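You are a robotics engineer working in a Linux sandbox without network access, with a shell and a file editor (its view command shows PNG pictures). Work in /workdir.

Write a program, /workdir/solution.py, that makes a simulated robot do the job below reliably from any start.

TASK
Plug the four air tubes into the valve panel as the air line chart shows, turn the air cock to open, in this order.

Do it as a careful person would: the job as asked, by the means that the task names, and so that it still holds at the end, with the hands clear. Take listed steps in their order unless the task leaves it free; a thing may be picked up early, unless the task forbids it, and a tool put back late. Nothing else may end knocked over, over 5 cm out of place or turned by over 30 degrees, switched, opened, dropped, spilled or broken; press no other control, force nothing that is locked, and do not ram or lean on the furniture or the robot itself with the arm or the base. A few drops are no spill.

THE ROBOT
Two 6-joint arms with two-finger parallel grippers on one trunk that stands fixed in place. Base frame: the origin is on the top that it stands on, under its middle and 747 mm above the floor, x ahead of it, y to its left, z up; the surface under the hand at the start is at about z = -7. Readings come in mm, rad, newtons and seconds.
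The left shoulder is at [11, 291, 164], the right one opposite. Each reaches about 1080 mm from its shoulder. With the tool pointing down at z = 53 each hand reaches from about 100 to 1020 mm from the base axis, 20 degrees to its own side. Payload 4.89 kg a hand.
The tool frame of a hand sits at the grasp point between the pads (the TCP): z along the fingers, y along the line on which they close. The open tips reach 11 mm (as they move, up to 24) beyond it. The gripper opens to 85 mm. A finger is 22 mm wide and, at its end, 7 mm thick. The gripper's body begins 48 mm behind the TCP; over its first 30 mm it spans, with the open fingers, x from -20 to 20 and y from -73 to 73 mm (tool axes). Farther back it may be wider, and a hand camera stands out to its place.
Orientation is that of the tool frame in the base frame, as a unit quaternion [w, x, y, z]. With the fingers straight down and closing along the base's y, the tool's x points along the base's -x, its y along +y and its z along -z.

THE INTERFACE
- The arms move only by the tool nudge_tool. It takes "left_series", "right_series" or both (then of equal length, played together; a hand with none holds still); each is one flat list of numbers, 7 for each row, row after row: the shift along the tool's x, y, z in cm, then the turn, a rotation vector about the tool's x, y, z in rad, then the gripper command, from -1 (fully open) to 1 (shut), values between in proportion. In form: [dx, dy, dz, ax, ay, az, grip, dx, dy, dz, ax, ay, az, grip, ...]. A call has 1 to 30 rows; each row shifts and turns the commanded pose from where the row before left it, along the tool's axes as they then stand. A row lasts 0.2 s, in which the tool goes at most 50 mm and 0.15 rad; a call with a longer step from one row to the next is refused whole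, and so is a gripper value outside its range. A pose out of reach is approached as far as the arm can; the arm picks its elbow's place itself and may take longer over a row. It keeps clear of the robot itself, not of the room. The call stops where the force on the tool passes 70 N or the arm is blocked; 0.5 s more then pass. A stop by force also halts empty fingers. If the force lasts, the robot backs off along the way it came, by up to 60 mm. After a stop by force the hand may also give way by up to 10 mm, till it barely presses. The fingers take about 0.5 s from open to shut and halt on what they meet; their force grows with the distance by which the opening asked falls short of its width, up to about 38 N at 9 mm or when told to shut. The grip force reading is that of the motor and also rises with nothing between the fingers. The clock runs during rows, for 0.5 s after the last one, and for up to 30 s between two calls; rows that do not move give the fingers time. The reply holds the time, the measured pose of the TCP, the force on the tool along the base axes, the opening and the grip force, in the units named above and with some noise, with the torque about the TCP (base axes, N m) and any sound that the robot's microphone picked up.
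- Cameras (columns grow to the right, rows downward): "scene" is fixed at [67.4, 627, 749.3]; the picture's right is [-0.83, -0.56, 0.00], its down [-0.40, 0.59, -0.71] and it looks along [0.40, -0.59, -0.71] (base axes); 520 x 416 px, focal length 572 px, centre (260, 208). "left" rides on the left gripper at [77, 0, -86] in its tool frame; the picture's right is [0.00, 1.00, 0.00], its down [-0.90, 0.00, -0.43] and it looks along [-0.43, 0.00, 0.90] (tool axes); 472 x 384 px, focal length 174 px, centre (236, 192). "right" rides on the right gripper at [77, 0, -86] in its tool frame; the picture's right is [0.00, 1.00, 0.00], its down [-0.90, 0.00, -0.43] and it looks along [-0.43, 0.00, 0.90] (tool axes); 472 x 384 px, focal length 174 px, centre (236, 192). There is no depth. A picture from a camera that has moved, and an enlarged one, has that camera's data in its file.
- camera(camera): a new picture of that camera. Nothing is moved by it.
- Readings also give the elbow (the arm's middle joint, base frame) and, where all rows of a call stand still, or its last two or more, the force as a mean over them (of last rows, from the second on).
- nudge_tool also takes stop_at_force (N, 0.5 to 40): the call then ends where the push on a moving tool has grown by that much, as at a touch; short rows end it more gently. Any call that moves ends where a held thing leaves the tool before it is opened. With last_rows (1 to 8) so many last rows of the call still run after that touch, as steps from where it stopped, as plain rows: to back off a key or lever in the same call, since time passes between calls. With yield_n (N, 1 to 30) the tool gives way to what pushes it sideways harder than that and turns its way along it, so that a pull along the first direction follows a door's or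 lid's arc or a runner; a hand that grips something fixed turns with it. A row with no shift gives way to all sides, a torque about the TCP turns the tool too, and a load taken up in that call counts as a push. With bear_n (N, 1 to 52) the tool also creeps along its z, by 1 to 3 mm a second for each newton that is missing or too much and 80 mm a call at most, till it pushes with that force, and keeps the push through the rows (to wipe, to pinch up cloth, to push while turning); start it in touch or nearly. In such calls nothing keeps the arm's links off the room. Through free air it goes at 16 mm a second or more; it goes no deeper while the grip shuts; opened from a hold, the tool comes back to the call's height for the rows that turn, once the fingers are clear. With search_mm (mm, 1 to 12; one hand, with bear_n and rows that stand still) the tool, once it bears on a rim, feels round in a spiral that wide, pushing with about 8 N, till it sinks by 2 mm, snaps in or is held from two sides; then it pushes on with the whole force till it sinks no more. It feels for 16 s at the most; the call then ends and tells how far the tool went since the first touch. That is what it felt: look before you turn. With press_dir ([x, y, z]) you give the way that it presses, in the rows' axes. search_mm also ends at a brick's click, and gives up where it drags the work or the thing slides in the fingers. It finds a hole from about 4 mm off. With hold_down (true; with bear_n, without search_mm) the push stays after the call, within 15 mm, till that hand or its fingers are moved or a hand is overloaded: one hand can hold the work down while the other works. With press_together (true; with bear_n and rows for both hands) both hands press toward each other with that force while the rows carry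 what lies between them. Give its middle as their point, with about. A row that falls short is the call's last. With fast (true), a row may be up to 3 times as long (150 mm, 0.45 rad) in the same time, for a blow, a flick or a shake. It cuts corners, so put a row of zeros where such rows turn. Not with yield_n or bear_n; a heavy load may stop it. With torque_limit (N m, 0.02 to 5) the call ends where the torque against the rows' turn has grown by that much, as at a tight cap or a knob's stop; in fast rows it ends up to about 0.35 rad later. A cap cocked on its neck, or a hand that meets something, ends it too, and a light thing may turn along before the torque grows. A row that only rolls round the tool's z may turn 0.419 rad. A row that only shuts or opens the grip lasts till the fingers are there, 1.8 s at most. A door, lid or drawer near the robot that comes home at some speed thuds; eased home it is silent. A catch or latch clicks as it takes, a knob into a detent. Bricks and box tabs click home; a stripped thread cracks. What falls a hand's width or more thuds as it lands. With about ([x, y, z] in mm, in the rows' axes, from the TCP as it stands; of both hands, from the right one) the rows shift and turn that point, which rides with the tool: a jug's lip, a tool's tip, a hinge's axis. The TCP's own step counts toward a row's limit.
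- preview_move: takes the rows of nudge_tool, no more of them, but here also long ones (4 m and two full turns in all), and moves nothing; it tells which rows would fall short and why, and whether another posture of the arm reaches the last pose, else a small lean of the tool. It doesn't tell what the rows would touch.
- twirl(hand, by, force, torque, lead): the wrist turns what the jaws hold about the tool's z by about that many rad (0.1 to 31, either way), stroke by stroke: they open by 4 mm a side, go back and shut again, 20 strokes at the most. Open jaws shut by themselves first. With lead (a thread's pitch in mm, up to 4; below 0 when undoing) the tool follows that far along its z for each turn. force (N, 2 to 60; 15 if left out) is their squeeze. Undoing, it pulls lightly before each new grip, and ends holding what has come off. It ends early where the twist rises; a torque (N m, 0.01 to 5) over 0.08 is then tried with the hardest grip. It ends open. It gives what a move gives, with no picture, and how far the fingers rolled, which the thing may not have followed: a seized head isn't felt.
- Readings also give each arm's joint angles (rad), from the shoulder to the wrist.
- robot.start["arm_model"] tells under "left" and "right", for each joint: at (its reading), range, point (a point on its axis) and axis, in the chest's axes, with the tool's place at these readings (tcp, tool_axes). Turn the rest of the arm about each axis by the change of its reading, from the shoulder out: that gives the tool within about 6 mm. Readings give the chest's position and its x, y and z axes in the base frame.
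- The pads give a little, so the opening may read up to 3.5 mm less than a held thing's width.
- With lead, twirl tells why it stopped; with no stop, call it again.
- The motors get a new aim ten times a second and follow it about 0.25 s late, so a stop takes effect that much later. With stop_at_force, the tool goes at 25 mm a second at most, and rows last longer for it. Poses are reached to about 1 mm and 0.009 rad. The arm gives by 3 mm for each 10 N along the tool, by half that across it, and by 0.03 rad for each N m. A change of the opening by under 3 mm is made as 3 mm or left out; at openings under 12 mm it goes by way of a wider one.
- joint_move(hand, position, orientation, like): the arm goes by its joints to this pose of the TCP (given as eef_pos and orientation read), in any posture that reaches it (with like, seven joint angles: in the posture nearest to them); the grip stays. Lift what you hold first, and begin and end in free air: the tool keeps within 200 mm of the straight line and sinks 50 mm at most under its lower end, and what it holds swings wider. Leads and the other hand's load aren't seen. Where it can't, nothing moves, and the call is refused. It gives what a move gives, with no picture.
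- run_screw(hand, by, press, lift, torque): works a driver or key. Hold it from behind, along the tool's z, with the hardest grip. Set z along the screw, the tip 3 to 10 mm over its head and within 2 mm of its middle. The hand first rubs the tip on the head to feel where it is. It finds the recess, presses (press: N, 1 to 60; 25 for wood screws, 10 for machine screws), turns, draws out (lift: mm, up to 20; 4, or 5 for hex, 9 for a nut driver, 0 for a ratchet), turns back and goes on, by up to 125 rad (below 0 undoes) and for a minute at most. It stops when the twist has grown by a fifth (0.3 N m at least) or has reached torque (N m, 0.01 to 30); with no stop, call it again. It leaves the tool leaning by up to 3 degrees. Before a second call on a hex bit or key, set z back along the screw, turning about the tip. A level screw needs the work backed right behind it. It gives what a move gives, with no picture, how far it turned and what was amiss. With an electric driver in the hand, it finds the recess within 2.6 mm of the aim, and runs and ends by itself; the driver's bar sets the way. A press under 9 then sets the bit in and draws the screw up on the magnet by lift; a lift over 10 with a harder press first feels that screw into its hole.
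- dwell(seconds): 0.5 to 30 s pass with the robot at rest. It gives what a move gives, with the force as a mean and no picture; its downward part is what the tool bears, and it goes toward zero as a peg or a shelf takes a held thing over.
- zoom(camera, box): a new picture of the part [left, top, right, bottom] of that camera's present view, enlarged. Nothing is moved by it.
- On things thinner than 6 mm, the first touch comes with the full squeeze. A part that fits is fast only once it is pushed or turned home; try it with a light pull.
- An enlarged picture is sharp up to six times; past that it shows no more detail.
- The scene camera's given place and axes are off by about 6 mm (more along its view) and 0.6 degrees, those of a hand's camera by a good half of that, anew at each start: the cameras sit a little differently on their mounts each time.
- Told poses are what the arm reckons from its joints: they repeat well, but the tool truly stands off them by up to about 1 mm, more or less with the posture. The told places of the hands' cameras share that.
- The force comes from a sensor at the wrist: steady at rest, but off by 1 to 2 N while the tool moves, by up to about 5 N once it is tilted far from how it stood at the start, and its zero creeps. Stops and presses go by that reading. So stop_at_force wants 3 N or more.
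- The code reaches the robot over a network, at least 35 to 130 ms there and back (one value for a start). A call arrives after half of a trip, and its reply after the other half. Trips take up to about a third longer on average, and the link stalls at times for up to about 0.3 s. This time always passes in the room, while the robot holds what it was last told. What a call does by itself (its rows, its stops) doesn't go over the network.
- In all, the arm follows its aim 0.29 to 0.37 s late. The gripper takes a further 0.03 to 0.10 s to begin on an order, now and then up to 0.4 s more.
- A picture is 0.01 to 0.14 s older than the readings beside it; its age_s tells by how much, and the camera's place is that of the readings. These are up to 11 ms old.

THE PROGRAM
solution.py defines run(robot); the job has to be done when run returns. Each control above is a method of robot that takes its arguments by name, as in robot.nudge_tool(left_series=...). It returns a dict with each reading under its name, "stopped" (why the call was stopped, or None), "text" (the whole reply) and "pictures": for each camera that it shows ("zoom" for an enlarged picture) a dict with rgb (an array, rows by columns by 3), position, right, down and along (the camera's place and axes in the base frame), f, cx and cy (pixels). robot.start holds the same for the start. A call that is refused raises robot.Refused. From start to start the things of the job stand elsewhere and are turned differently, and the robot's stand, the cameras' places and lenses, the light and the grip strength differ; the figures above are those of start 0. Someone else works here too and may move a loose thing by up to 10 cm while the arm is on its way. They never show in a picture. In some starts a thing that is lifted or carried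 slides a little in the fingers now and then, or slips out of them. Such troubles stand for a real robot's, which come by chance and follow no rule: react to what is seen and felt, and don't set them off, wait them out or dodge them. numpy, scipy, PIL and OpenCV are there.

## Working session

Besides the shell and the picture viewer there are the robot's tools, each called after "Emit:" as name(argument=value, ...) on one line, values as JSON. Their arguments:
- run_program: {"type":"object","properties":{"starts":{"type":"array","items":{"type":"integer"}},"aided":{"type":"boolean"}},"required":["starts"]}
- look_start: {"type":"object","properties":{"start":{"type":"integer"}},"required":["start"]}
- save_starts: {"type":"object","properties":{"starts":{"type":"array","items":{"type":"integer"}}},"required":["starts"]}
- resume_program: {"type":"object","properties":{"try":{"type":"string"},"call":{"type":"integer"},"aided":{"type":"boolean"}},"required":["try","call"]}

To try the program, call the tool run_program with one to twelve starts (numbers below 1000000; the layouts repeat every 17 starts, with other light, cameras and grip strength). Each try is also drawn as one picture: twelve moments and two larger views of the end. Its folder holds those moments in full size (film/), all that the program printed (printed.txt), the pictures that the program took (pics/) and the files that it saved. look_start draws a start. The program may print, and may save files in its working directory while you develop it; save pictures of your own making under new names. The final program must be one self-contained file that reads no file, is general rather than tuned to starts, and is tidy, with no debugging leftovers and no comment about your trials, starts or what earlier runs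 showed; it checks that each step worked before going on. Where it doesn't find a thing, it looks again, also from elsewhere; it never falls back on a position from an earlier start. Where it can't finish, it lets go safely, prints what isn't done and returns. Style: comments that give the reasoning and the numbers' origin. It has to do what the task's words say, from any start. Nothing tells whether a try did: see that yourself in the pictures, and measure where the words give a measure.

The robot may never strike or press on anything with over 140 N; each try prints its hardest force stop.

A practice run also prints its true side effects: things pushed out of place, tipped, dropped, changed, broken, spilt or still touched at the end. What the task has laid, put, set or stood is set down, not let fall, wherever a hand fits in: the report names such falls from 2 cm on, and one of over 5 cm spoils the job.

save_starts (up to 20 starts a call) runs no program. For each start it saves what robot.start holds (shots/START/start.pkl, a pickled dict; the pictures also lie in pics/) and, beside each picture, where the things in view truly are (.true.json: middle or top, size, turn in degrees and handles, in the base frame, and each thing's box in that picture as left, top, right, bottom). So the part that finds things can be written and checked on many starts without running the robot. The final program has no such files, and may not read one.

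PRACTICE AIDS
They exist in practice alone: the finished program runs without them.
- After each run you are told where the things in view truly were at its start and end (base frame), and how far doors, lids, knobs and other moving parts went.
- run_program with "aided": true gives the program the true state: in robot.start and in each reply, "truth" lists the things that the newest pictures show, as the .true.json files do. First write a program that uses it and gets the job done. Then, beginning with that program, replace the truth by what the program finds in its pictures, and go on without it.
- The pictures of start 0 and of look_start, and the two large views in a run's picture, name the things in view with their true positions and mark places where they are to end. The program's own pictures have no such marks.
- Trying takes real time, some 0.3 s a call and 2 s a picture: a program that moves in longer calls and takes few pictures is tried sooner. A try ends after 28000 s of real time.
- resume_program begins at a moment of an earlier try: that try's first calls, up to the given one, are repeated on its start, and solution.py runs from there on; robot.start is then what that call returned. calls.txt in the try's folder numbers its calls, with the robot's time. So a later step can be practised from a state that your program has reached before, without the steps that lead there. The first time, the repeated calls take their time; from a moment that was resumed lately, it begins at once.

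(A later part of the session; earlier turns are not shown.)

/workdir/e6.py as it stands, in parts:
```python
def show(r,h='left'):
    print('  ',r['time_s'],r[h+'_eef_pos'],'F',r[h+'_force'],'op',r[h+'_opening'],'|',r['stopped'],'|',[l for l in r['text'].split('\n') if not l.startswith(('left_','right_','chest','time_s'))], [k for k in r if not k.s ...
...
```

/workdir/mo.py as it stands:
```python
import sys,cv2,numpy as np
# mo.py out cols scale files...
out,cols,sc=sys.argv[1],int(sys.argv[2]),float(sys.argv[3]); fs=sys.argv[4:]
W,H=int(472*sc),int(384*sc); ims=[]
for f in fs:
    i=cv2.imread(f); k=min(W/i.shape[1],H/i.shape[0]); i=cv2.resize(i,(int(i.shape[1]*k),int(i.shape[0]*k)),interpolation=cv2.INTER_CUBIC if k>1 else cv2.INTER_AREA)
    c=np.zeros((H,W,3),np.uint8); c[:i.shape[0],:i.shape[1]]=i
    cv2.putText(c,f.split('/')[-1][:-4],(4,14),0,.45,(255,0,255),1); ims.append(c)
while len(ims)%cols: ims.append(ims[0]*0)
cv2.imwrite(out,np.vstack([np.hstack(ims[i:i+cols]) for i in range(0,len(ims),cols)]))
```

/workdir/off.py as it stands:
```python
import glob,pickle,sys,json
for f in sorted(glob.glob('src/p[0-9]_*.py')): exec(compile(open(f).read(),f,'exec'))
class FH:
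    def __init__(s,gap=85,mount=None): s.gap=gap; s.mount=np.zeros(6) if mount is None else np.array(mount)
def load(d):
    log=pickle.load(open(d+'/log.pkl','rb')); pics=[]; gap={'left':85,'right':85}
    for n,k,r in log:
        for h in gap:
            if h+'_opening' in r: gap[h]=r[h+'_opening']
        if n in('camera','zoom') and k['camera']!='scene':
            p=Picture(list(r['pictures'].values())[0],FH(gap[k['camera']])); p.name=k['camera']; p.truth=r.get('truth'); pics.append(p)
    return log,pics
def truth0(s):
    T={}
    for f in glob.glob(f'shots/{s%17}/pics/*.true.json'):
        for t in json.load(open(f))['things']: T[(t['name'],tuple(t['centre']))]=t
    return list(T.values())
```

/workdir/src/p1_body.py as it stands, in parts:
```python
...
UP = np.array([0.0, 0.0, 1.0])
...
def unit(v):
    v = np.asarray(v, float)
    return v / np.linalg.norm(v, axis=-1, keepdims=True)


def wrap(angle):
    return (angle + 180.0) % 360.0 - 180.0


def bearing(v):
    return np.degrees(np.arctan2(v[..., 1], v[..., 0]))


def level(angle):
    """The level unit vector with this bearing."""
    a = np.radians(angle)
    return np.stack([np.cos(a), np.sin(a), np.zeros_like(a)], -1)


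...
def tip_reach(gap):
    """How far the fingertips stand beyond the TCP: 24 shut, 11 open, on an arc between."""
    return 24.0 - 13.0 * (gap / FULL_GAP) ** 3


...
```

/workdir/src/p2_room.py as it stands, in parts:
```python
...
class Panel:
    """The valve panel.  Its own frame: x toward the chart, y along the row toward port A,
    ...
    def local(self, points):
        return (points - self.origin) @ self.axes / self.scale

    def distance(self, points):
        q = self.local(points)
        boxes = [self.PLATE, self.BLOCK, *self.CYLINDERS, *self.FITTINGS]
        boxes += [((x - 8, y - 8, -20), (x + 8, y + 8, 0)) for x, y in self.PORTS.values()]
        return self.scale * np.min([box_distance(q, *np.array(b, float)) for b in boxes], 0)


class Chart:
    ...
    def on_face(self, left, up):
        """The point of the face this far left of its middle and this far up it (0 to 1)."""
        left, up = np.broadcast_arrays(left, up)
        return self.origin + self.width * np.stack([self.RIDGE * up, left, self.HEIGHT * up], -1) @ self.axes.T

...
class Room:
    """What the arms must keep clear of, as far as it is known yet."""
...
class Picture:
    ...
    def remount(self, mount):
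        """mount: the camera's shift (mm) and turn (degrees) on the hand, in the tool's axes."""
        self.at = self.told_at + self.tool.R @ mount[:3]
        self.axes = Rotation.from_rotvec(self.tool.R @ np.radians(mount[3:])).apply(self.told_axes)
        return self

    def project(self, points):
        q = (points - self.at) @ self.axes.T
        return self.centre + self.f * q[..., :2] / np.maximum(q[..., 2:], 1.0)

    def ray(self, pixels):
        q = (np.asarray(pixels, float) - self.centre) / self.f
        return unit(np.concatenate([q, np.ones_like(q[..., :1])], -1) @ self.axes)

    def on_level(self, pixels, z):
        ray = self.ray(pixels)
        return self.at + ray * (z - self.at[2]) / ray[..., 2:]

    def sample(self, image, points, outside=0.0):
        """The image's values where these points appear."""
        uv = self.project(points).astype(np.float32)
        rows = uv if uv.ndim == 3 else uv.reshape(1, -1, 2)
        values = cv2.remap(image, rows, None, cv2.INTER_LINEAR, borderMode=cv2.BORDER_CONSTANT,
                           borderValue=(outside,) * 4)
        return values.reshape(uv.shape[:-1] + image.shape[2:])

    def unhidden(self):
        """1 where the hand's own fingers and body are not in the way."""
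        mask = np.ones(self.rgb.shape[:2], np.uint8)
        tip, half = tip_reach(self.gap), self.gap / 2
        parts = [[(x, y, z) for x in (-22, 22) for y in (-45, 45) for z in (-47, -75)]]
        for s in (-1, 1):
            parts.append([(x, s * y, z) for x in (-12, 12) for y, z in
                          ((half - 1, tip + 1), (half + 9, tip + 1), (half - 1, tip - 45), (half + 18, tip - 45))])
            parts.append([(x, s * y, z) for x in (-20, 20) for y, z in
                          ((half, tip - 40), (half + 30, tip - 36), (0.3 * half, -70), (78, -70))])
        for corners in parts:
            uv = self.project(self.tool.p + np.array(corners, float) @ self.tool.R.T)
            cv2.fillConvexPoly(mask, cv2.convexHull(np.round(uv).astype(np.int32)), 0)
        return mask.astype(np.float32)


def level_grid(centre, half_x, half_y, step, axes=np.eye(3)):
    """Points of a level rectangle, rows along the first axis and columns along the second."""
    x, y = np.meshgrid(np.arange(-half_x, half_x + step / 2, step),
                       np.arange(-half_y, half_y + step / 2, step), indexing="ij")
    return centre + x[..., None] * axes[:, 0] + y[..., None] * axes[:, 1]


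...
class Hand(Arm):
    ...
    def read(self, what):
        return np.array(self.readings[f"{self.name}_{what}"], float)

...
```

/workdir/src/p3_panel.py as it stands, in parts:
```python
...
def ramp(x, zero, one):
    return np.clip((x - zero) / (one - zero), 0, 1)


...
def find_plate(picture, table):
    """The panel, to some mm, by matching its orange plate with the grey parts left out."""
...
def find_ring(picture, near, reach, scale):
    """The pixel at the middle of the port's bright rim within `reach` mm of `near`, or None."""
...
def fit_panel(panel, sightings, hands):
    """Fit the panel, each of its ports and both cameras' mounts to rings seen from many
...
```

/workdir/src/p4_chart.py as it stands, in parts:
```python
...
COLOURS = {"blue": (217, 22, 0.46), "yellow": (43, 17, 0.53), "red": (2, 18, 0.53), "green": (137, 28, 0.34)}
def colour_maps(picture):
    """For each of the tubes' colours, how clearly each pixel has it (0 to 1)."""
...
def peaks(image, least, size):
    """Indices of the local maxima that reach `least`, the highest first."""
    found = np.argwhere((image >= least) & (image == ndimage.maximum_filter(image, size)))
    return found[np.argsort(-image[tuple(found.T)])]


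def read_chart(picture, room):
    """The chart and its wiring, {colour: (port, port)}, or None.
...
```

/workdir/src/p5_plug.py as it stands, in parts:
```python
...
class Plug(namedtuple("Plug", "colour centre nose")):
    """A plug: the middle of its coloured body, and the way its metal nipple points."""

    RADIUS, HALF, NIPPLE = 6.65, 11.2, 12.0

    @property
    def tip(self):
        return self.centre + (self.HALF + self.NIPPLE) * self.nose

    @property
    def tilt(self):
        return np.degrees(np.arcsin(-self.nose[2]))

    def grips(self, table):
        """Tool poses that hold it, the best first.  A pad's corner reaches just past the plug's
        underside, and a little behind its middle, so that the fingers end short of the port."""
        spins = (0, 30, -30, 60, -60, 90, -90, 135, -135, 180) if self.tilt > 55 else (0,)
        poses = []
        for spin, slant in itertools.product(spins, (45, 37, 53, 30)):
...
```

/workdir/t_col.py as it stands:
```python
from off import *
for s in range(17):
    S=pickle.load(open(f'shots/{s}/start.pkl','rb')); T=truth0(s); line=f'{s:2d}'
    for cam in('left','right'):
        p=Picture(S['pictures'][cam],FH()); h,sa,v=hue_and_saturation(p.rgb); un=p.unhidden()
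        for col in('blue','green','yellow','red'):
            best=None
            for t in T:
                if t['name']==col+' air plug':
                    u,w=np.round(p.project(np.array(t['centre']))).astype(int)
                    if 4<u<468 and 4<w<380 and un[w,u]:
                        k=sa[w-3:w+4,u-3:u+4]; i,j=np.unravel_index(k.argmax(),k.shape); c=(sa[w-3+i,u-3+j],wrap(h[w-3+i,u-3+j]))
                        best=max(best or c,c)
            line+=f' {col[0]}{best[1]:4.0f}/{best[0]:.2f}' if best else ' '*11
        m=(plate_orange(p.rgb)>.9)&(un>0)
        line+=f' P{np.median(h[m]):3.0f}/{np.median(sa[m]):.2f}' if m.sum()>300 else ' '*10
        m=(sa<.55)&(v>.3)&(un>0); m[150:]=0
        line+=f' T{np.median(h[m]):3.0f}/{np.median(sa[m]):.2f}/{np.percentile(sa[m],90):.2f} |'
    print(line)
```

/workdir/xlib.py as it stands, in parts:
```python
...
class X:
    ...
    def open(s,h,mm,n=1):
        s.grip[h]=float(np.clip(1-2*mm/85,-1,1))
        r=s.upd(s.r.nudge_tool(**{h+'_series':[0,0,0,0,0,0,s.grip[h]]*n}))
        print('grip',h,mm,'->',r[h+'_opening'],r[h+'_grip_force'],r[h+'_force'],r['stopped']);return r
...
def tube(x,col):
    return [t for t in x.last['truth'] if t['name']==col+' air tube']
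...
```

View /workdir/v/a.png

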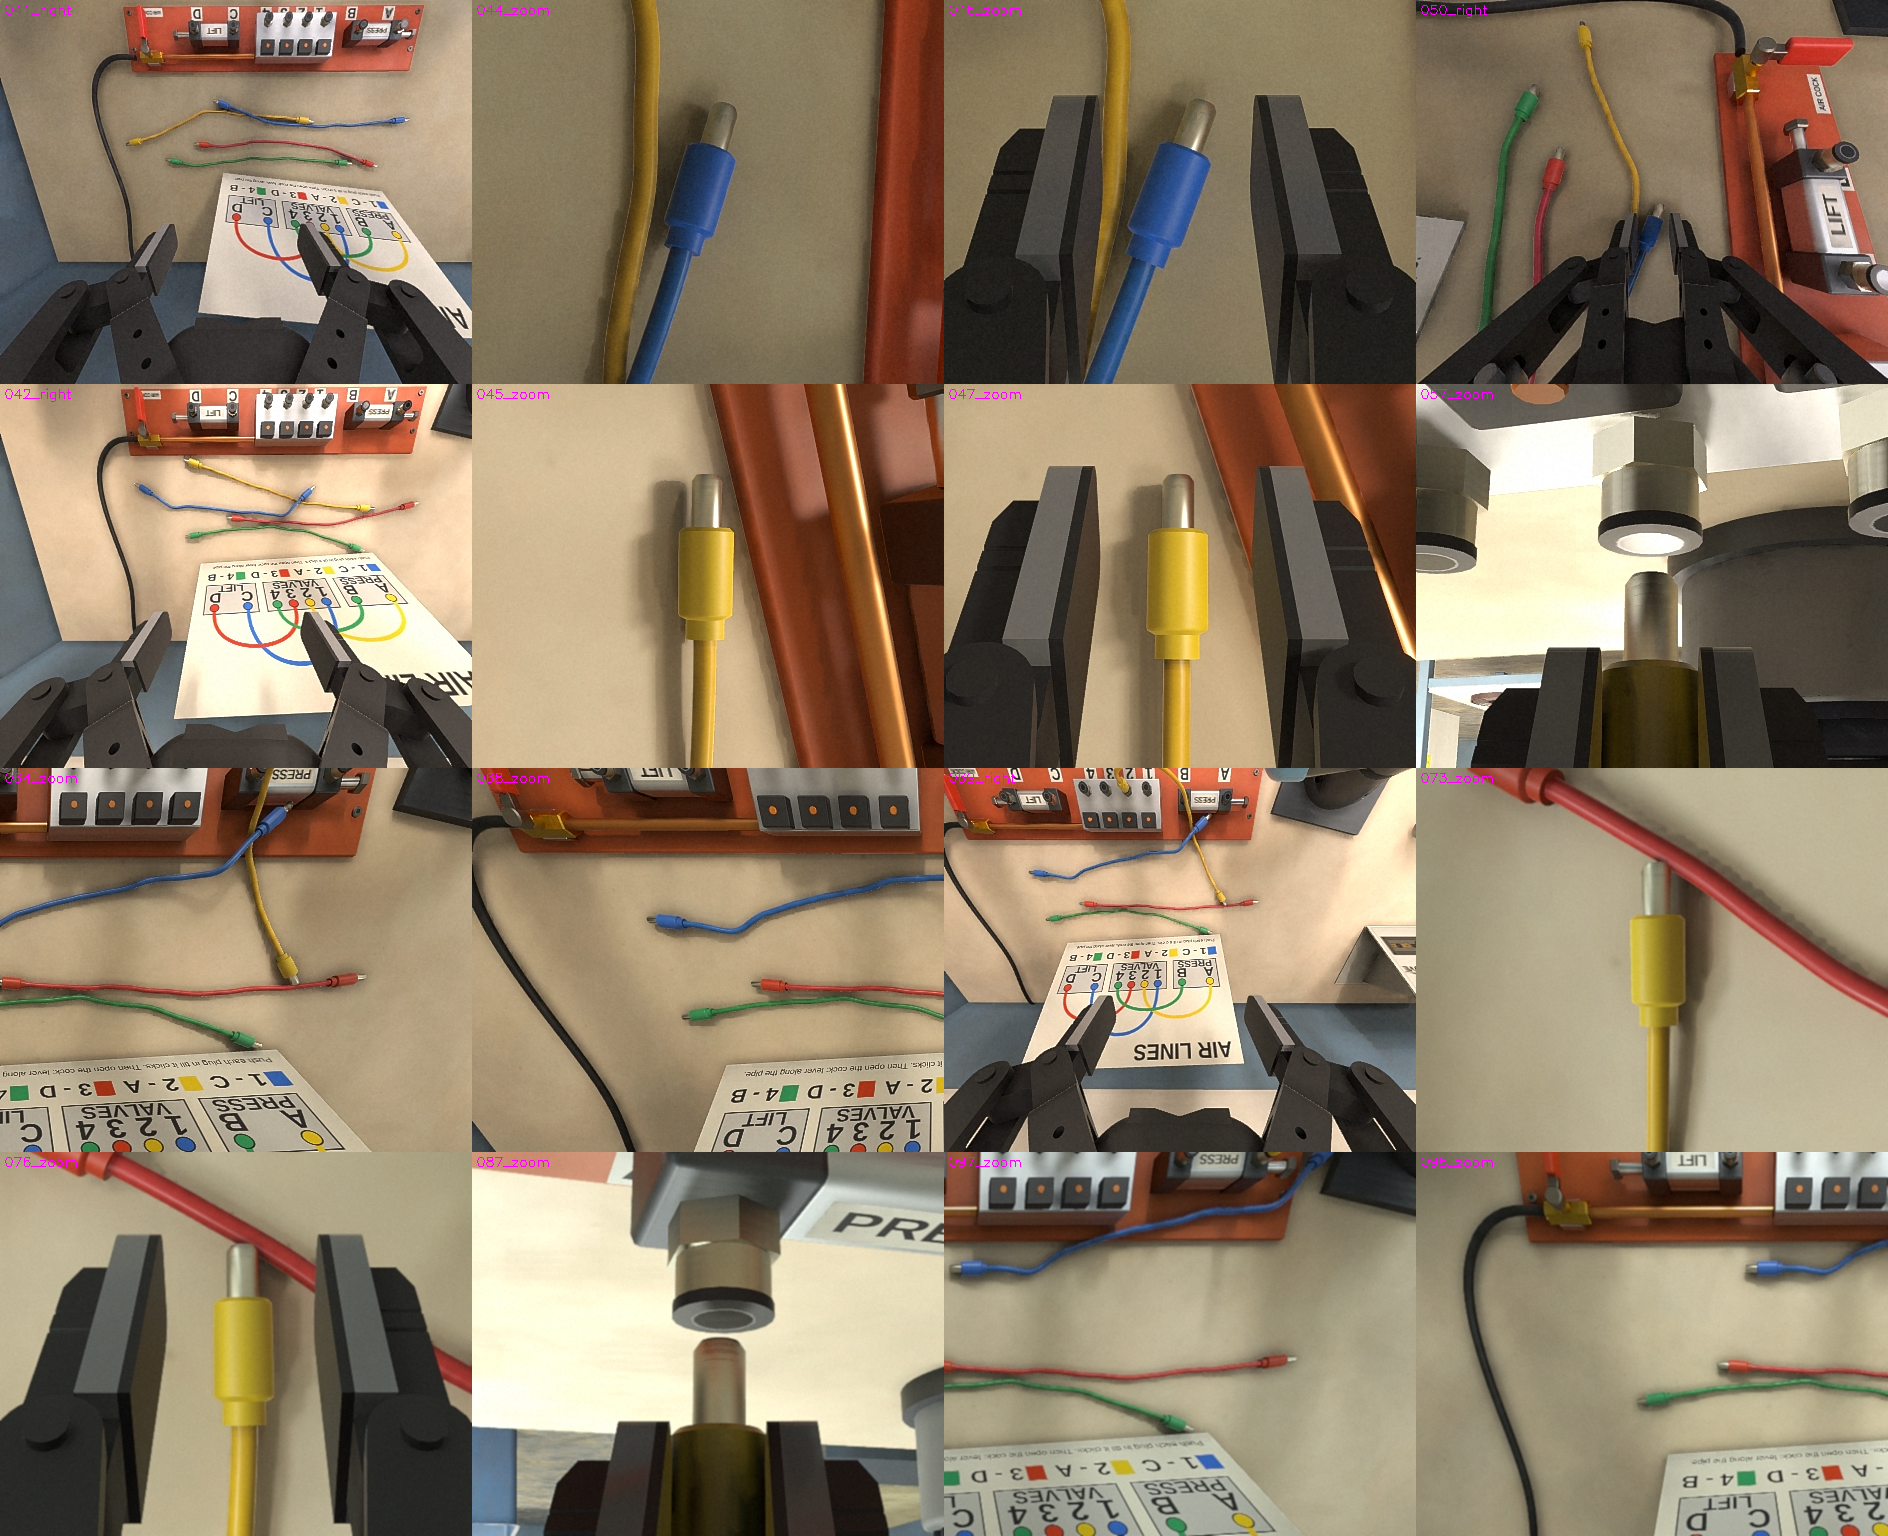

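```bash
cd /workdir && python - <<'E'
s=open('src/p2_room.py').read()
old=s[s.index("    def unhidden(self):"):s.index("def level_grid")]
new='''    def shade(self, solids):
        """True where any of these convex solids, each given by its corners, appears."""
        mask = np.zeros(self.rgb.shape[:2], np.uint8)
        for corners in solids:
            uv = np.clip(self.project(np.array(corners, float)), -3e4, 3e4)
            cv2.fillConvexPoly(mask, cv2.convexHull(np.round(uv).astype(np.int32)), 1)
        return mask > 0

    def unhidden(self):
        """True where the hand's own fingers and body are not in the way."""
        tip, half = tip_reach(self.gap), self.gap / 2
        parts = [[(x, y, z) for x in (-22, 22) for y in (-45, 45) for z in (-47, -75)]]
        for s in (-1, 1):
            parts.append([(x, s * y, z) for x in (-12, 12) for y, z in
                          ((half - 1, tip + 1), (half + 9, tip + 1), (half - 1, tip - 45), (half + 18, tip - 45))])
            parts.append([(x, s * y, z) for x in (-20, 20) for y, z in
                          ((half, tip - 40), (half + 30, tip - 36), (0.3 * half, -70), (78, -70))])
        return ~self.shade(self.tool.p + np.array(corners, float) @ self.tool.R.T for corners in parts)


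'''
s=s.replace(old,new)
s=s.replace('''    def distance(self, points):
        q = self.local(points)
''','''    def solids(self, margin):
        return [self.place(list(itertools.product(*zip(np.subtract(low, margin), np.add(high, margin)))))
                for low, high in (self.PLATE, self.BLOCK, *self.CYLINDERS, *self.FITTINGS)]

    def distance(self, points):
        q = self.local(points)
''')
open('src/p2_room.py','w').write(s)
E
cat > src/p6_sight.py <<'E'


# --------------------------------------------------------------------------- finding plugs

class Sight:
    """What one picture shows of the tubes: for each colour, how deep each pixel lies inside it."""

    def __init__(self, picture, room):
        self.picture, self.room = picture, room
        # The chart's drawing has the tubes' colours, the panel's orange and brass two of them.
        free = picture.unhidden() & ~picture.shade([room.chart.on_face([-0.5, 0.5, 0.5, -0.5], [0.09, 0.09, 1, 1])])
        off_panel = ~picture.shade(room.panel.solids(1.5))
        self.clear = {colour: free & off_panel if colour in ("red", "yellow") else free for colour in COLOURS}
        self.maps = {colour: m * self.clear[colour] for colour, m in colour_maps(picture).items()}
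        self.outlines = {}

    def outline(self, colour):
        """Two layers: the signed distance (pixels) into the colour, and 1 where an edge of it would show."""
        if colour not in self.outlines:
            fine = cv2.resize(self.maps[colour], None, fx=2, fy=2, interpolation=cv2.INTER_LINEAR) > 0.5
            # Highlights leave streaks without colour, some 2 mm wide.
            size = int(5 * self.picture.f / (self.picture.at[2] - self.room.table)) | 1
            fine = cv2.morphologyEx(fine.astype(np.uint8), cv2.MORPH_CLOSE,
                                    cv2.getStructuringElement(cv2.MORPH_ELLIPSE, (size, size)))
            inside, outside = (cv2.distanceTransform(m, cv2.DIST_L2, cv2.DIST_MASK_PRECISE) for m in (fine, 1 - fine))
            depth = cv2.resize(np.clip(inside - outside, -200, 200) / 2, None, fx=0.5, fy=0.5,
                               interpolation=cv2.INTER_AREA)
            others = np.max([m for name, m in self.maps.items() if name != colour], 0) > 0.5
            known = ndimage.binary_erosion(self.clear[colour] & ~others, iterations=2)
            self.outlines[colour] = np.dstack([depth, known]).astype(np.float32)
        return self.outlines[colour]

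    def lumps(self, colour):
        """Pixels amid patches of the colour as thick as a plug.  A tube is half as thick."""
        picture = self.picture
        mm = (picture.at[2] - self.room.table) / -picture.axes[2, 2] / picture.f
        depth = self.outline(colour)[..., 0] * mm
        found = peaks(cv2.GaussianBlur(np.maximum(depth, 0), (0, 0), 3 / mm), 2.3, int(16 / mm) | 1)
        return [at[::-1] for at in found if 3.6 < depth[tuple(at)] < 12][:8]

    def misfit(self, plug):
        """For points on the plug's outline: how far (mm) they lie inside its colour, and their weights.
        The plug may be a stack of many."""
        centre, nose = plug.centre[..., None, :], plug.nose[..., None, :]
        view = centre - self.picture.at
        across = unit(np.cross(nose, view))
        facing = (unit(view) * nose).sum(-1, keepdims=True)
        # An end's rim is on the outline with the half that appears to bulge away from the body.
        bulge = np.cross(across, nose) * -np.sign(facing)
        along, aside, out = Plug.OUTLINE.T[..., None]
        depth, known = np.moveaxis(self.picture.sample(
            self.outline(plug.colour), centre + along * nose + aside * across + out * bulge), -1, 0)
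        # Where the plug faces the camera, its nipple hides the middle of the front rim.
        behind_nipple = (facing < -0.15) & (along > 0) & (np.abs(aside) < 3.6)
        mm = (view @ self.picture.axes[2]) / self.picture.f
        return depth * mm, known * ~behind_nipple[..., 0]


def fit_plug(guess, sights, any_way=True):
    """The plug whose outline best fits these sights, starting from a guess; and how well it fits (0 to 1)."""
    table = sights[0].room.table

    def match(plug):
        fits = [sight.misfit(plug) for sight in sights]
        good = sum((w * ramp(np.abs(d), 3.0, 0.7)).sum(-1) for d, w in fits)
        # What is hidden counts neither way, but half an outline is too little to go by.
        return good / np.maximum(sum(w.sum(-1) for _, w in fits), 0.8 * len(Plug.OUTLINE))

    def unpack(x):
        return Plug(guess.colour, x[:3], unit(x[3:6]))

    def refine(start):
        weights = [sight.misfit(start)[1] for sight in sights]

        def residuals(x):
            # x[6]: how much thicker it looks than it is.  Short of a second view, it lies on the table.
            plug = unpack(x)
            return np.concatenate([w * (sight.misfit(plug)[0] - x[6]) for sight, w in zip(sights, weights)] + [[
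                10 * (np.linalg.norm(x[3:6]) - 1), 2 * x[6], 0.03 * (x[2] - table - Plug.RADIUS), 0.5 * x[5]]])

        steps = np.diag([0.4] * 3 + [0.03] * 3 + [0.2])     # wide enough to ride over the pixels' steps
        return unpack(least_squares(
            residuals, [*start.centre, *start.nose, 0.0],
            lambda x: np.column_stack([(residuals(x + d) - residuals(x - d)) / (2 * d.sum()) for d in steps]),
            loss="cauchy", f_scale=1.0, x_scale=steps.diagonal(), max_nfev=15).x)

    starts = [guess]
    if any_way:
        noses = np.array([np.cos(tilt) * level(way) - np.sin(tilt) * UP for tilt in np.radians([0, 25, 50, 75, -25])
                          for way in np.arange(0, 360, 15.0)])
        tries = Plug(guess.colour, np.concatenate([guess.centre + s * noses for s in (-3, 0, 3)]), np.tile(noses, (3, 1)))
        score = match(tries)
        if score.max() < 0.3:
            return guess, 0.0
        starts = [Plug(guess.colour, tries.centre[i], tries.nose[i]) for i in np.argsort(-score)[:2]]
    best = refine(max(map(refine, starts), key=match))
    return best, float(match(best))


def find_plugs(sights, colour):
    """All plugs of this colour that the sights show, with how well each fits, the best first."""
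    table = sights[0].room.table
    rays = [(sight.picture.at, sight.picture.ray(pixel)) for sight in sights for pixel in sight.lumps(colour)]
    places = []
    for (a, u), (b, v) in itertools.combinations(rays, 2):
        if np.linalg.norm(a - b) > 30 and u @ v < 0.995:
            s, t = np.linalg.lstsq(np.column_stack([u, -v]), b - a, rcond=None)[0]
            if np.linalg.norm(a + s * u - b - t * v) < 8 and -5 < a[2] + s * u[2] - table < 200:
                places.append((a + s * u + b + t * v) / 2)
    places += [a + u * (table + Plug.RADIUS - a[2]) / u[2] for a, u in rays]
    found = []
    for place in places:
        if all(np.linalg.norm(place - plug.centre) > 10 for plug, _ in found):
            plug, fit = fit_plug(Plug(colour, place, UP), sights)
            if fit > 0.6 and plug.centre[2] > table:
                found.append((plug, fit))
    found.sort(key=lambda f: -f[1])
    return [(plug, fit) for i, (plug, fit) in enumerate(found)
            if all(np.linalg.norm(plug.centre - better.centre) > 20 for better, _ in found[:i])]
E
python - <<'E'
s=open('/workdir/src/p5_plug.py').read()
s=s.replace('''    RADIUS, HALF, NIPPLE = 6.65, 11.2, 12.0
''','''    RADIUS, HALF, NIPPLE = 6.65, 11.2, 12.0
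    # Points of its coloured outline, as (along the axis, aside, toward the rim's bulge): the body's
    # sides and front rim, then the collar behind it (radius 5, to -16) and the tube (radius 3).
    OUTLINE = np.array([(along, side * aside, out) for side in (-1, 1) for along, aside, out in (
        (-8, 6.65, 0), (-4, 6.65, 0), (0, 6.65, 0), (3, 6.65, 0), (6, 6.65, 0), (9, 6.65, 0),
        (11.2, 5.2, 4.1), (11.2, 4.0, 5.3), (11.2, 2.5, 6.2), (11.2, 0.8, 6.6),
        (-14, 5, 0), (-15.9, 4.1, -2.9), (-20, 3, 0), (-24, 3, 0))])
''')
open('/workdir/src/p5_plug.py','w').write(s)
s=open('/workdir/off.py').read()
s+='''
def setup(d):
    """room and calibrated pictures of a logged run"""
    log,pics=load(d); room=Room(); room.panel=find_plate(pics[0],room.table)
    hands=[FH(),FH()]
    for p in pics: p.hand=hands[p.name=='right']
    ci=[i for i in (1,2,3) if read_chart(pics[i],room)][0]
    sight=[]; views=[p for p in pics[ci+1:] if 250<p.f<600][:0]
    k=ci+1
    if d.startswith('runs/008'): k=5
    for i,p in enumerate(pics[k:k+10]):
        p.remount(p.hand.mount); c=p.on_level(p.centre,room.panel.origin[2]); a=room.panel.local(c)[1]
        for n in ('AB' if a>90 else 'CD' if a<-90 else '1234'):
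            px=find_ring(p,room.panel.ports[n],14,room.panel.scale)
            if px is not None: sight.append((p,n,px))
        if sight: room.panel,miss=fit_panel(room.panel,sight,hands)
    for p in pics: p.remount(p.hand.mount)
    room.table=room.panel.origin[2]-Panel.MOUTH_HEIGHT*room.panel.scale
    room.chart=read_chart(pics[ci],room)[0]
    return log,pics,room,k+10
def true_plugs(T):
    out=[]
    for t in T or []:
        if t['name'].endswith('air plug'):
            col=t['name'].split()[0]; c=np.array(t['centre']); tube=[u for u in T if u['name']==col+' air tube']
            if not tube: continue
            back=min((np.array(k) for k in tube[0]['corners']),key=lambda k:np.linalg.norm(k-c))
            n=unit(c-back); out.append(Plug(col,c-3.3*n,n))
    return out
def err(p,T):
    c=[q for q in T if q.colour==p.colour]
    if not c: return 'none'
    q=min(c,key=lambda q:np.linalg.norm(q.centre-p.centre)); d=p.centre-q.centre; a=unit(np.cross(UP,q.nose))
    return f'{d@q.nose:5.1f} {d@a:5.1f} {d[2]:5.1f} yaw {wrap(bearing(p.nose)-bearing(q.nose)):4.0f} tilt {p.tilt:4.0f}/{q.tilt:3.0f}'
'''
open('/workdir/off.py','w').write(s)
E
cat > t_plug.py <<'E'
from off import *
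import time
for d in sys.argv[1:]:
    log,pics,room,k=setup(d); print(d,len(pics),k)
    if d.startswith('runs/008'): groups=[pics[i:i+2] for i in range(k,len(pics)-1,2)]
    else:
        groups=[]; i=k
        while i<len(pics)-1:
            if pics[i].at[2]>350 and pics[i].f>200 and i+3<len(pics): groups.append(pics[i:i+4]); i+=4
            elif 150<pics[i].at[2]<330 and 150<pics[i+1].at[2]<330 and pics[i].f>400: groups.append(pics[i:i+2]); i+=2
            else: i+=1
    for g in groups:
        t=time.time(); S=[Sight(p,room) for p in g]; T=sum((true_plugs(p.truth) for p in g),[]); 
        for col in COLOURS:
            for p,f in find_plugs(S,col): print('  ',len(g),col[0],room.panel.local(p.centre).round().astype(int),round(f,2),err(p,T))
        if len(g)>2: print('  time',round(time.time()-t,1))
E
python t_plug.py runs/010_start9 runs/010_start0 runs/008_start3 runs/008_start11
```

```text
runs/010_start9 34 12
   4 b [ 136 -312  -44] 0.75  -0.7   0.1   1.4 yaw   -0 tilt    4/  3
   4 b [145  43 -42] 0.69  -0.7   1.1   3.6 yaw    2 tilt   31/  3
   4 y [174 174 -45] 0.89  -1.4   1.6   1.4 yaw   -1 tilt    2/ -0
   4 y [  84 -200  -46] 0.74   0.0  -0.2   1.1 yaw    0 tilt    4/ -0
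   4 r [169 271 -46] 1.0  -0.3   2.0   0.6 yaw    2 tilt   -2/ -0
   4 r [ 196 -111  -46] 0.86  -0.8  -0.7   1.0 yaw    1 tilt    1/ -0
   4 g [ 233 -208  -45] 0.89  -0.2  -0.3   1.5 yaw    0 tilt    3/ -0
   4 g [262 171 -45] 0.78  -1.6   1.1   1.2 yaw   -1 tilt    2/ -0
  time 5.3
   2 y [  85 -199  -47] 0.98  -0.9   0.2   0.0 yaw    3 tilt   -4/ -0
   4 b [ 46 147 -26] 0.86  -4.9   0.5   5.2 yaw    0 tilt   57/  6
   4 b [ 130 -206  -44] 0.73  -1.3  -0.8   1.7 yaw   -0 tilt    3/  3
   4 y [178 206 -45] 0.78  -1.9   0.5   1.1 yaw   -2 tilt   -1/ -0
   4 r [193 275 -45] 1.0  -0.1   1.7   0.6 yaw   -0 tilt   -1/ -0
   4 r [ 198 -111  -45] 0.99  -1.2  -0.5   1.0 yaw    0 tilt   -0/ -0
   4 g [ 233 -207  -44] 0.89  -0.9  -0.4   2.2 yaw    0 tilt    4/ -0
   4 g [262 171 -44] 0.8  -1.8   1.2   2.3 yaw   -1 tilt    0/ -0
  time 3.9
   2 y [180 206 -47] 0.98  -0.5  -0.5  -1.7 yaw   -1 tilt    2/ -0
   2 r [198 264 -40] 0.9 -11.2  -1.7   6.2 yaw   40 tilt   78/ -0
   4 b [ 94 -78 -43] 0.76  -0.6  -1.2   2.3 yaw    2 tilt   -1/ -0
   4 b [-12 282 -50] 0.65   7.3  -1.5  -4.9 yaw  -37 tilt   62/  8
   4 r [ 196 -110  -45] 0.91  -1.3  -1.1   0.8 yaw   -3 tilt   -2/ -0
   4 r [191 274 -45] 0.86  -0.7   1.6   0.9 yaw    0 tilt    2/ -0
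   4 g [ 232 -207  -45] 0.89  -0.8  -0.6   1.2 yaw    0 tilt    3/ -0
   4 g [262 171 -44] 0.83  -1.6   1.3   2.2 yaw   -1 tilt    1/ -0
  time 1.3
runs/010_start0 20 12
   4 b [ 133 -140  -44] 0.86  -1.6  -0.1   1.5 yaw  -10 tilt    0/  3
   4 b [166 256 -47] 0.74  -1.3   0.9  -0.2 yaw   -2 tilt    7/ -0
   4 y [165  39 -47] 0.86  -2.7   1.2   0.3 yaw    2 tilt    2/ -0
   4 y [ 212 -352  -48] 0.79   1.5  -1.4  -0.8 yaw    3 tilt  -10/ -0
   4 y [160 -38 -50] 0.69 -78.2  -4.0  -3.2 yaw -168 tilt    4/ -0
   4 y [ 151 -172   -3] 0.61 -183.2 -20.4  43.0 yaw  -57 tilt   78/ -0
   4 y [ 148 -127  -48] 0.6 -165.9  -3.9  -1.1 yaw  106 tilt   80/ -0
   4 r [ 219 -189  -46] 0.99   0.5  -1.3   1.3 yaw   -3 tilt   -4/ -0
   4 r [263 207 -47] 0.99  -2.2   1.1  -0.2 yaw    0 tilt    2/ -0
   4 g [ 258 -259  -46] 0.88   0.3  -1.1   1.3 yaw   -3 tilt   -2/ -0
   4 g [261 142 -46] 0.87  -1.7   1.7   0.8 yaw   -0 tilt    7/ -0
  time 5.1
   2 b [ 133 -140  -46] 0.98  -1.1  -0.2  -0.5 yaw   -1 tilt    4/  3
runs/008_start3 21 15
   2 b [ 123 -175  -46] 1.0  -1.6  -0.2   0.5 yaw   -0 tilt    1/ -0
   2 r [ 146 -225  -46] 1.0  -0.7   0.2   0.2 yaw    2 tilt    1/ -0
   2 y [ 260 -283  -47] 1.0  -1.0  -0.5  -0.0 yaw   -1 tilt    1/ -0
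   2 b [ 125 -180  -38] 0.86   3.7   1.0   8.7 yaw -149 tilt   72/ -0
   2 r [ 146 -225  -47] 1.0  -0.6   0.2  -0.5 yaw    2 tilt    1/ -0
runs/008_start11 23 15
   2 b [ 134 -140  -47] 1.0  -1.2   0.3   0.2 yaw    1 tilt    0/ -0
   2 g [ 177 -141  -46] 1.0  -0.4  -0.5   0.6 yaw   -0 tilt    1/  3
   2 y [ 190 -307  -46] 1.0  -0.8   0.2   0.6 yaw    1 tilt   -0/ -0
   2 r [ 217 -198  -46] 1.0  -0.7   0.5   0.4 yaw    2 tilt    2/ -0
   2 b [ 135 -140  -46] 1.0  -0.8   1.0   0.6 yaw    1 tilt    1/ -0
   2 r [ 216 -191  -47] 0.61  -7.7   0.6   0.1 yaw  106 tilt   71/ -0
   2 g [ 177 -141  -46] 1.0  -0.4   0.1   0.9 yaw    0 tilt    7/  3
```

```bash
cd /workdir && cat > t_mask.py <<'E'
from off import *
d=sys.argv[1]; log,pics,room,k=setup(d); idx=[int(a) for a in sys.argv[2:]]
rows=[]
for i in idx:
    p=pics[i]; S=Sight(p,room); row=[]
    for q in true_plugs(p.truth):
        u,v=p.project(q.centre); mm=np.linalg.norm(q.centre-p.at)/p.f; h=int(28/mm)
        if not(h<u<472-h and h<v<384-h): continue
        M=np.array([[2*h/230,0,u-h],[0,2*h/230,v-h]]); W=lambda im:cv2.warpAffine(im,M,(230,230),flags=cv2.INTER_CUBIC|cv2.WARP_INVERSE_MAP)
        im=W(p.rgb).copy(); o=W(S.outline(q.colour)); c,_=cv2.findContours((o[...,0]>0).astype(np.uint8),cv2.RETR_LIST,cv2.CHAIN_APPROX_NONE); cv2.drawContours(im,c,-1,(255,255,255),1)
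        im[o[...,1]<.5]//=2; rows.append(im)
while len(rows)%8: rows.append(rows[0]*0)
cv2.imwrite('v/a.png',np.vstack([np.hstack(rows[i:i+8]) for i in range(0,len(rows),8)])[:,:,::-1])
E
python t_mask.py runs/010_start9 12 13 14 15 20 21 22 23
```

```text
(no output)
```

View /workdir/v/a.png

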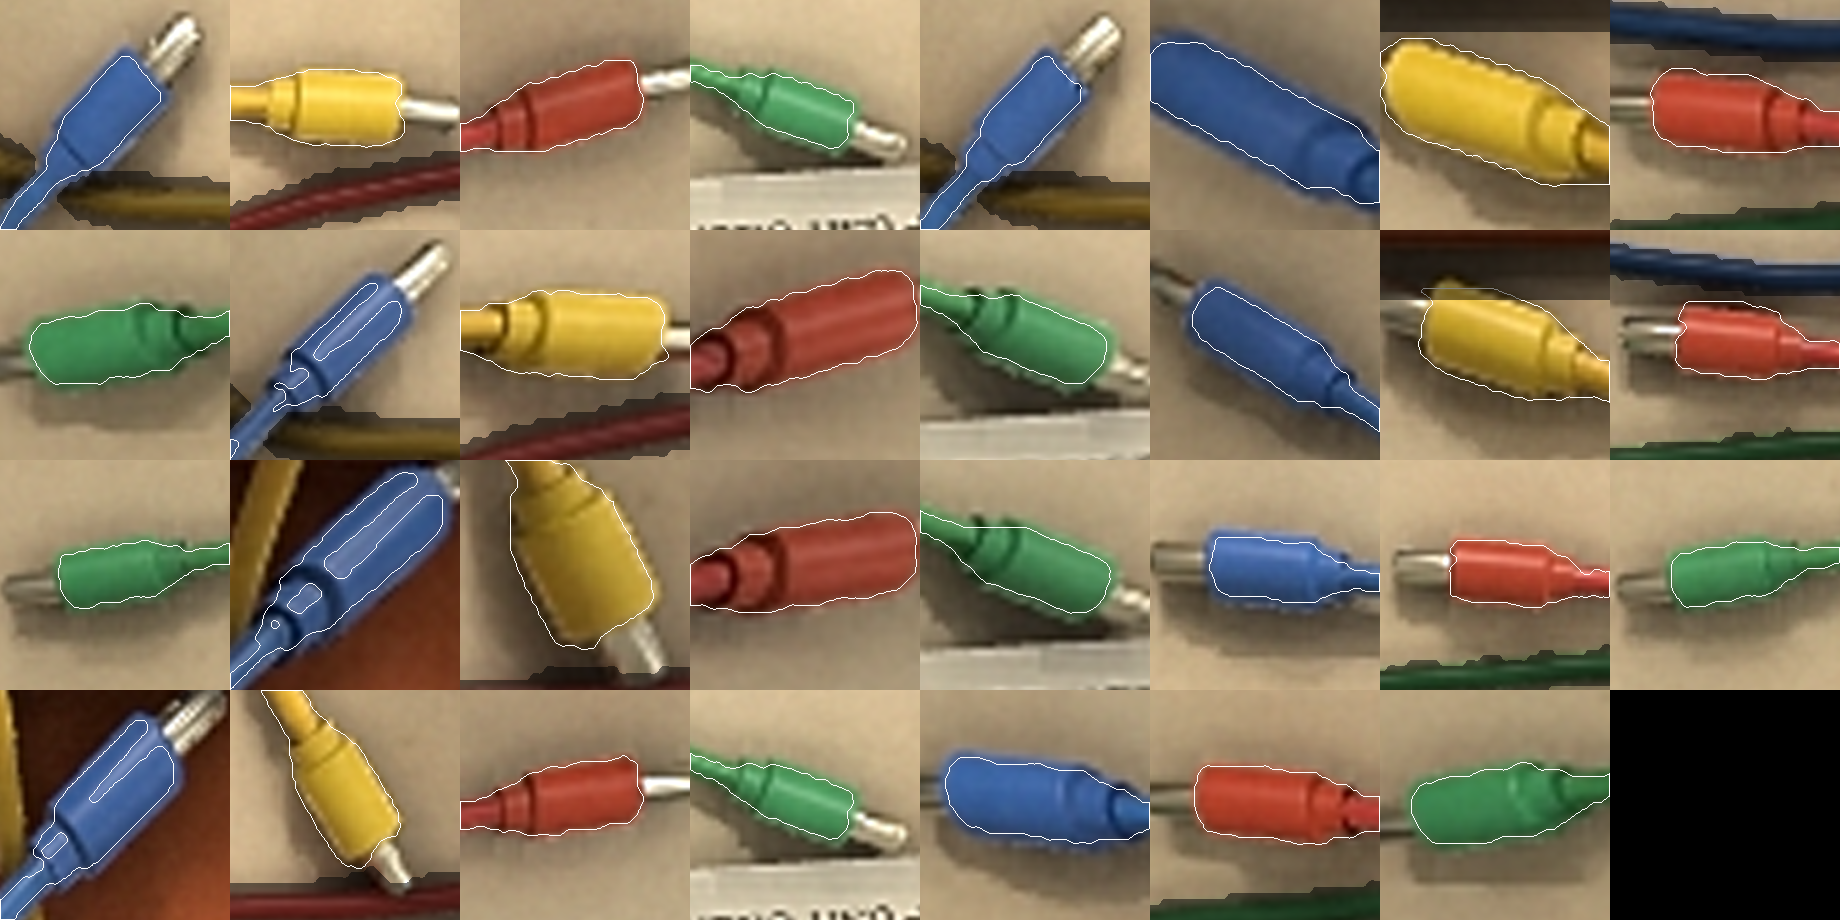

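```bash
cd /workdir && python t_col.py | sed 's/  */ /g'; python mo.py v/a.png 6 0.65 $(for i in $(seq 0 16); do echo shots/$i/pics/000_left.png; done)
```

```text
 0 b-143/0.64 g 11/0.48 y 43/0.80 r 6/0.77 P 12/0.71 T 33/0.31/0.36 | b-141/0.65 g 134/0.55 y 45/0.80 r 5/0.74 P 10/0.67 T 36/0.27/0.31 |
 1 b-141/0.76 g 139/0.63 y 49/0.92 r 13/0.86 P 18/0.73 T 56/0.26/0.31 | b-141/0.64 g 128/0.49 y 43/0.84 r 8/0.80 P 13/0.68 T 45/0.27/0.32 |
 2 b-146/0.76 g 133/0.63 y 42/0.83 r -2/0.73 P 12/0.73 T 30/0.17/0.22 | b-144/0.68 g 132/0.50 y 41/0.74 r -6/0.63 T 24/0.13/0.26 |
 3 b-149/0.68 g 11/0.64 y 39/0.80 r -1/0.72 P 11/0.74 T 20/0.29/0.31 | b-124/0.40 g 124/0.49 y 38/0.66 r 1/0.68 P 9/0.68 T 6/0.21/0.24 |
 4 b-142/0.70 g 133/0.58 y 43/0.88 r 5/0.80 P 8/0.68 T 42/0.32/0.37 | b-142/0.63 g 128/0.56 y 44/0.84 r 7/0.81 P 15/0.74 T 43/0.36/0.40 |
 5 b-141/0.75 g 144/0.58 y 46/0.76 r 5/0.75 P 12/0.72 T 45/0.12/0.15 | b-136/0.70 g 145/0.57 y 44/0.79 r 20/0.78 P 9/0.70 T 21/0.13/0.31 |
 6 g 133/0.63 y 44/0.98 r 11/0.92 P 11/0.74 T 45/0.32/0.36 | b-141/0.67 g 133/0.54 y 45/0.85 r 5/0.76 T 44/0.20/0.23 |
 7 b-143/0.74 g 143/0.61 y 49/0.75 r -1/0.67 T 61/0.08/0.12 | b-140/0.66 g 138/0.52 y 41/0.77 r -0/0.67 T 29/0.21/0.26 |
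 8 b-138/0.67 g 143/0.55 y 43/0.83 r 8/0.79 P 14/0.73 T 19/0.22/0.25 | b-139/0.60 g 136/0.48 y 42/0.67 r 6/0.70 P 11/0.67 T 25/0.21/0.23 |
 9 b-141/0.68 g 143/0.54 y 47/0.74 r 9/0.69 P 18/0.73 T 43/0.16/0.21 | b-143/0.60 g 129/0.46 r 11/0.72 P 9/0.73 T 33/0.28/0.31 |
10 b-138/0.73 g 143/0.59 y 45/0.94 r 9/0.85 P 17/0.84 T 23/0.24/0.27 | b-139/0.58 g 140/0.49 r 10/0.64 P 4/0.66 T 36/0.21/0.23 |
11 b-143/0.60 g 111/0.49 y 34/0.85 r 1/0.76 P 12/0.79 T 14/0.28/0.37 | b-145/0.58 g 54/0.66 y 46/0.74 r 9/0.72 P 20/0.72 T 33/0.26/0.29 |
12 g 5/0.54 y 38/0.82 r 2/0.74 P 5/0.69 T 24/0.29/0.33 | b-147/0.60 g 124/0.52 y 41/0.70 r -2/0.67 P 14/0.68 T 36/0.28/0.31 |
13 b-143/0.77 g 132/0.54 y 41/0.91 r 0/0.75 P 8/0.71 T 33/0.21/0.27 | b-142/0.64 g 128/0.51 y 39/0.83 r 4/0.77 P 7/0.70 T 35/0.30/0.34 |
14 b-139/0.75 g 142/0.61 y 43/0.91 r 6/0.80 P 10/0.65 T 31/0.19/0.23 | y 42/0.86 r 7/0.71 T 36/0.20/0.26 |
15 b-145/0.70 g 137/0.60 y 48/0.84 r 17/0.80 P 7/0.66 T 39/0.23/0.27 | b-137/0.52 g 136/0.40 y 46/0.76 r 12/0.69 P 17/0.68 T 29/0.25/0.27 |
16 b-143/0.74 g 135/0.67 y 46/0.88 r 4/0.79 P 6/0.72 T 51/0.21/0.25 | b-144/0.63 g 133/0.51 y 44/0.81 r 4/0.71 P 14/0.65 T 50/0.20/0.33 |
```

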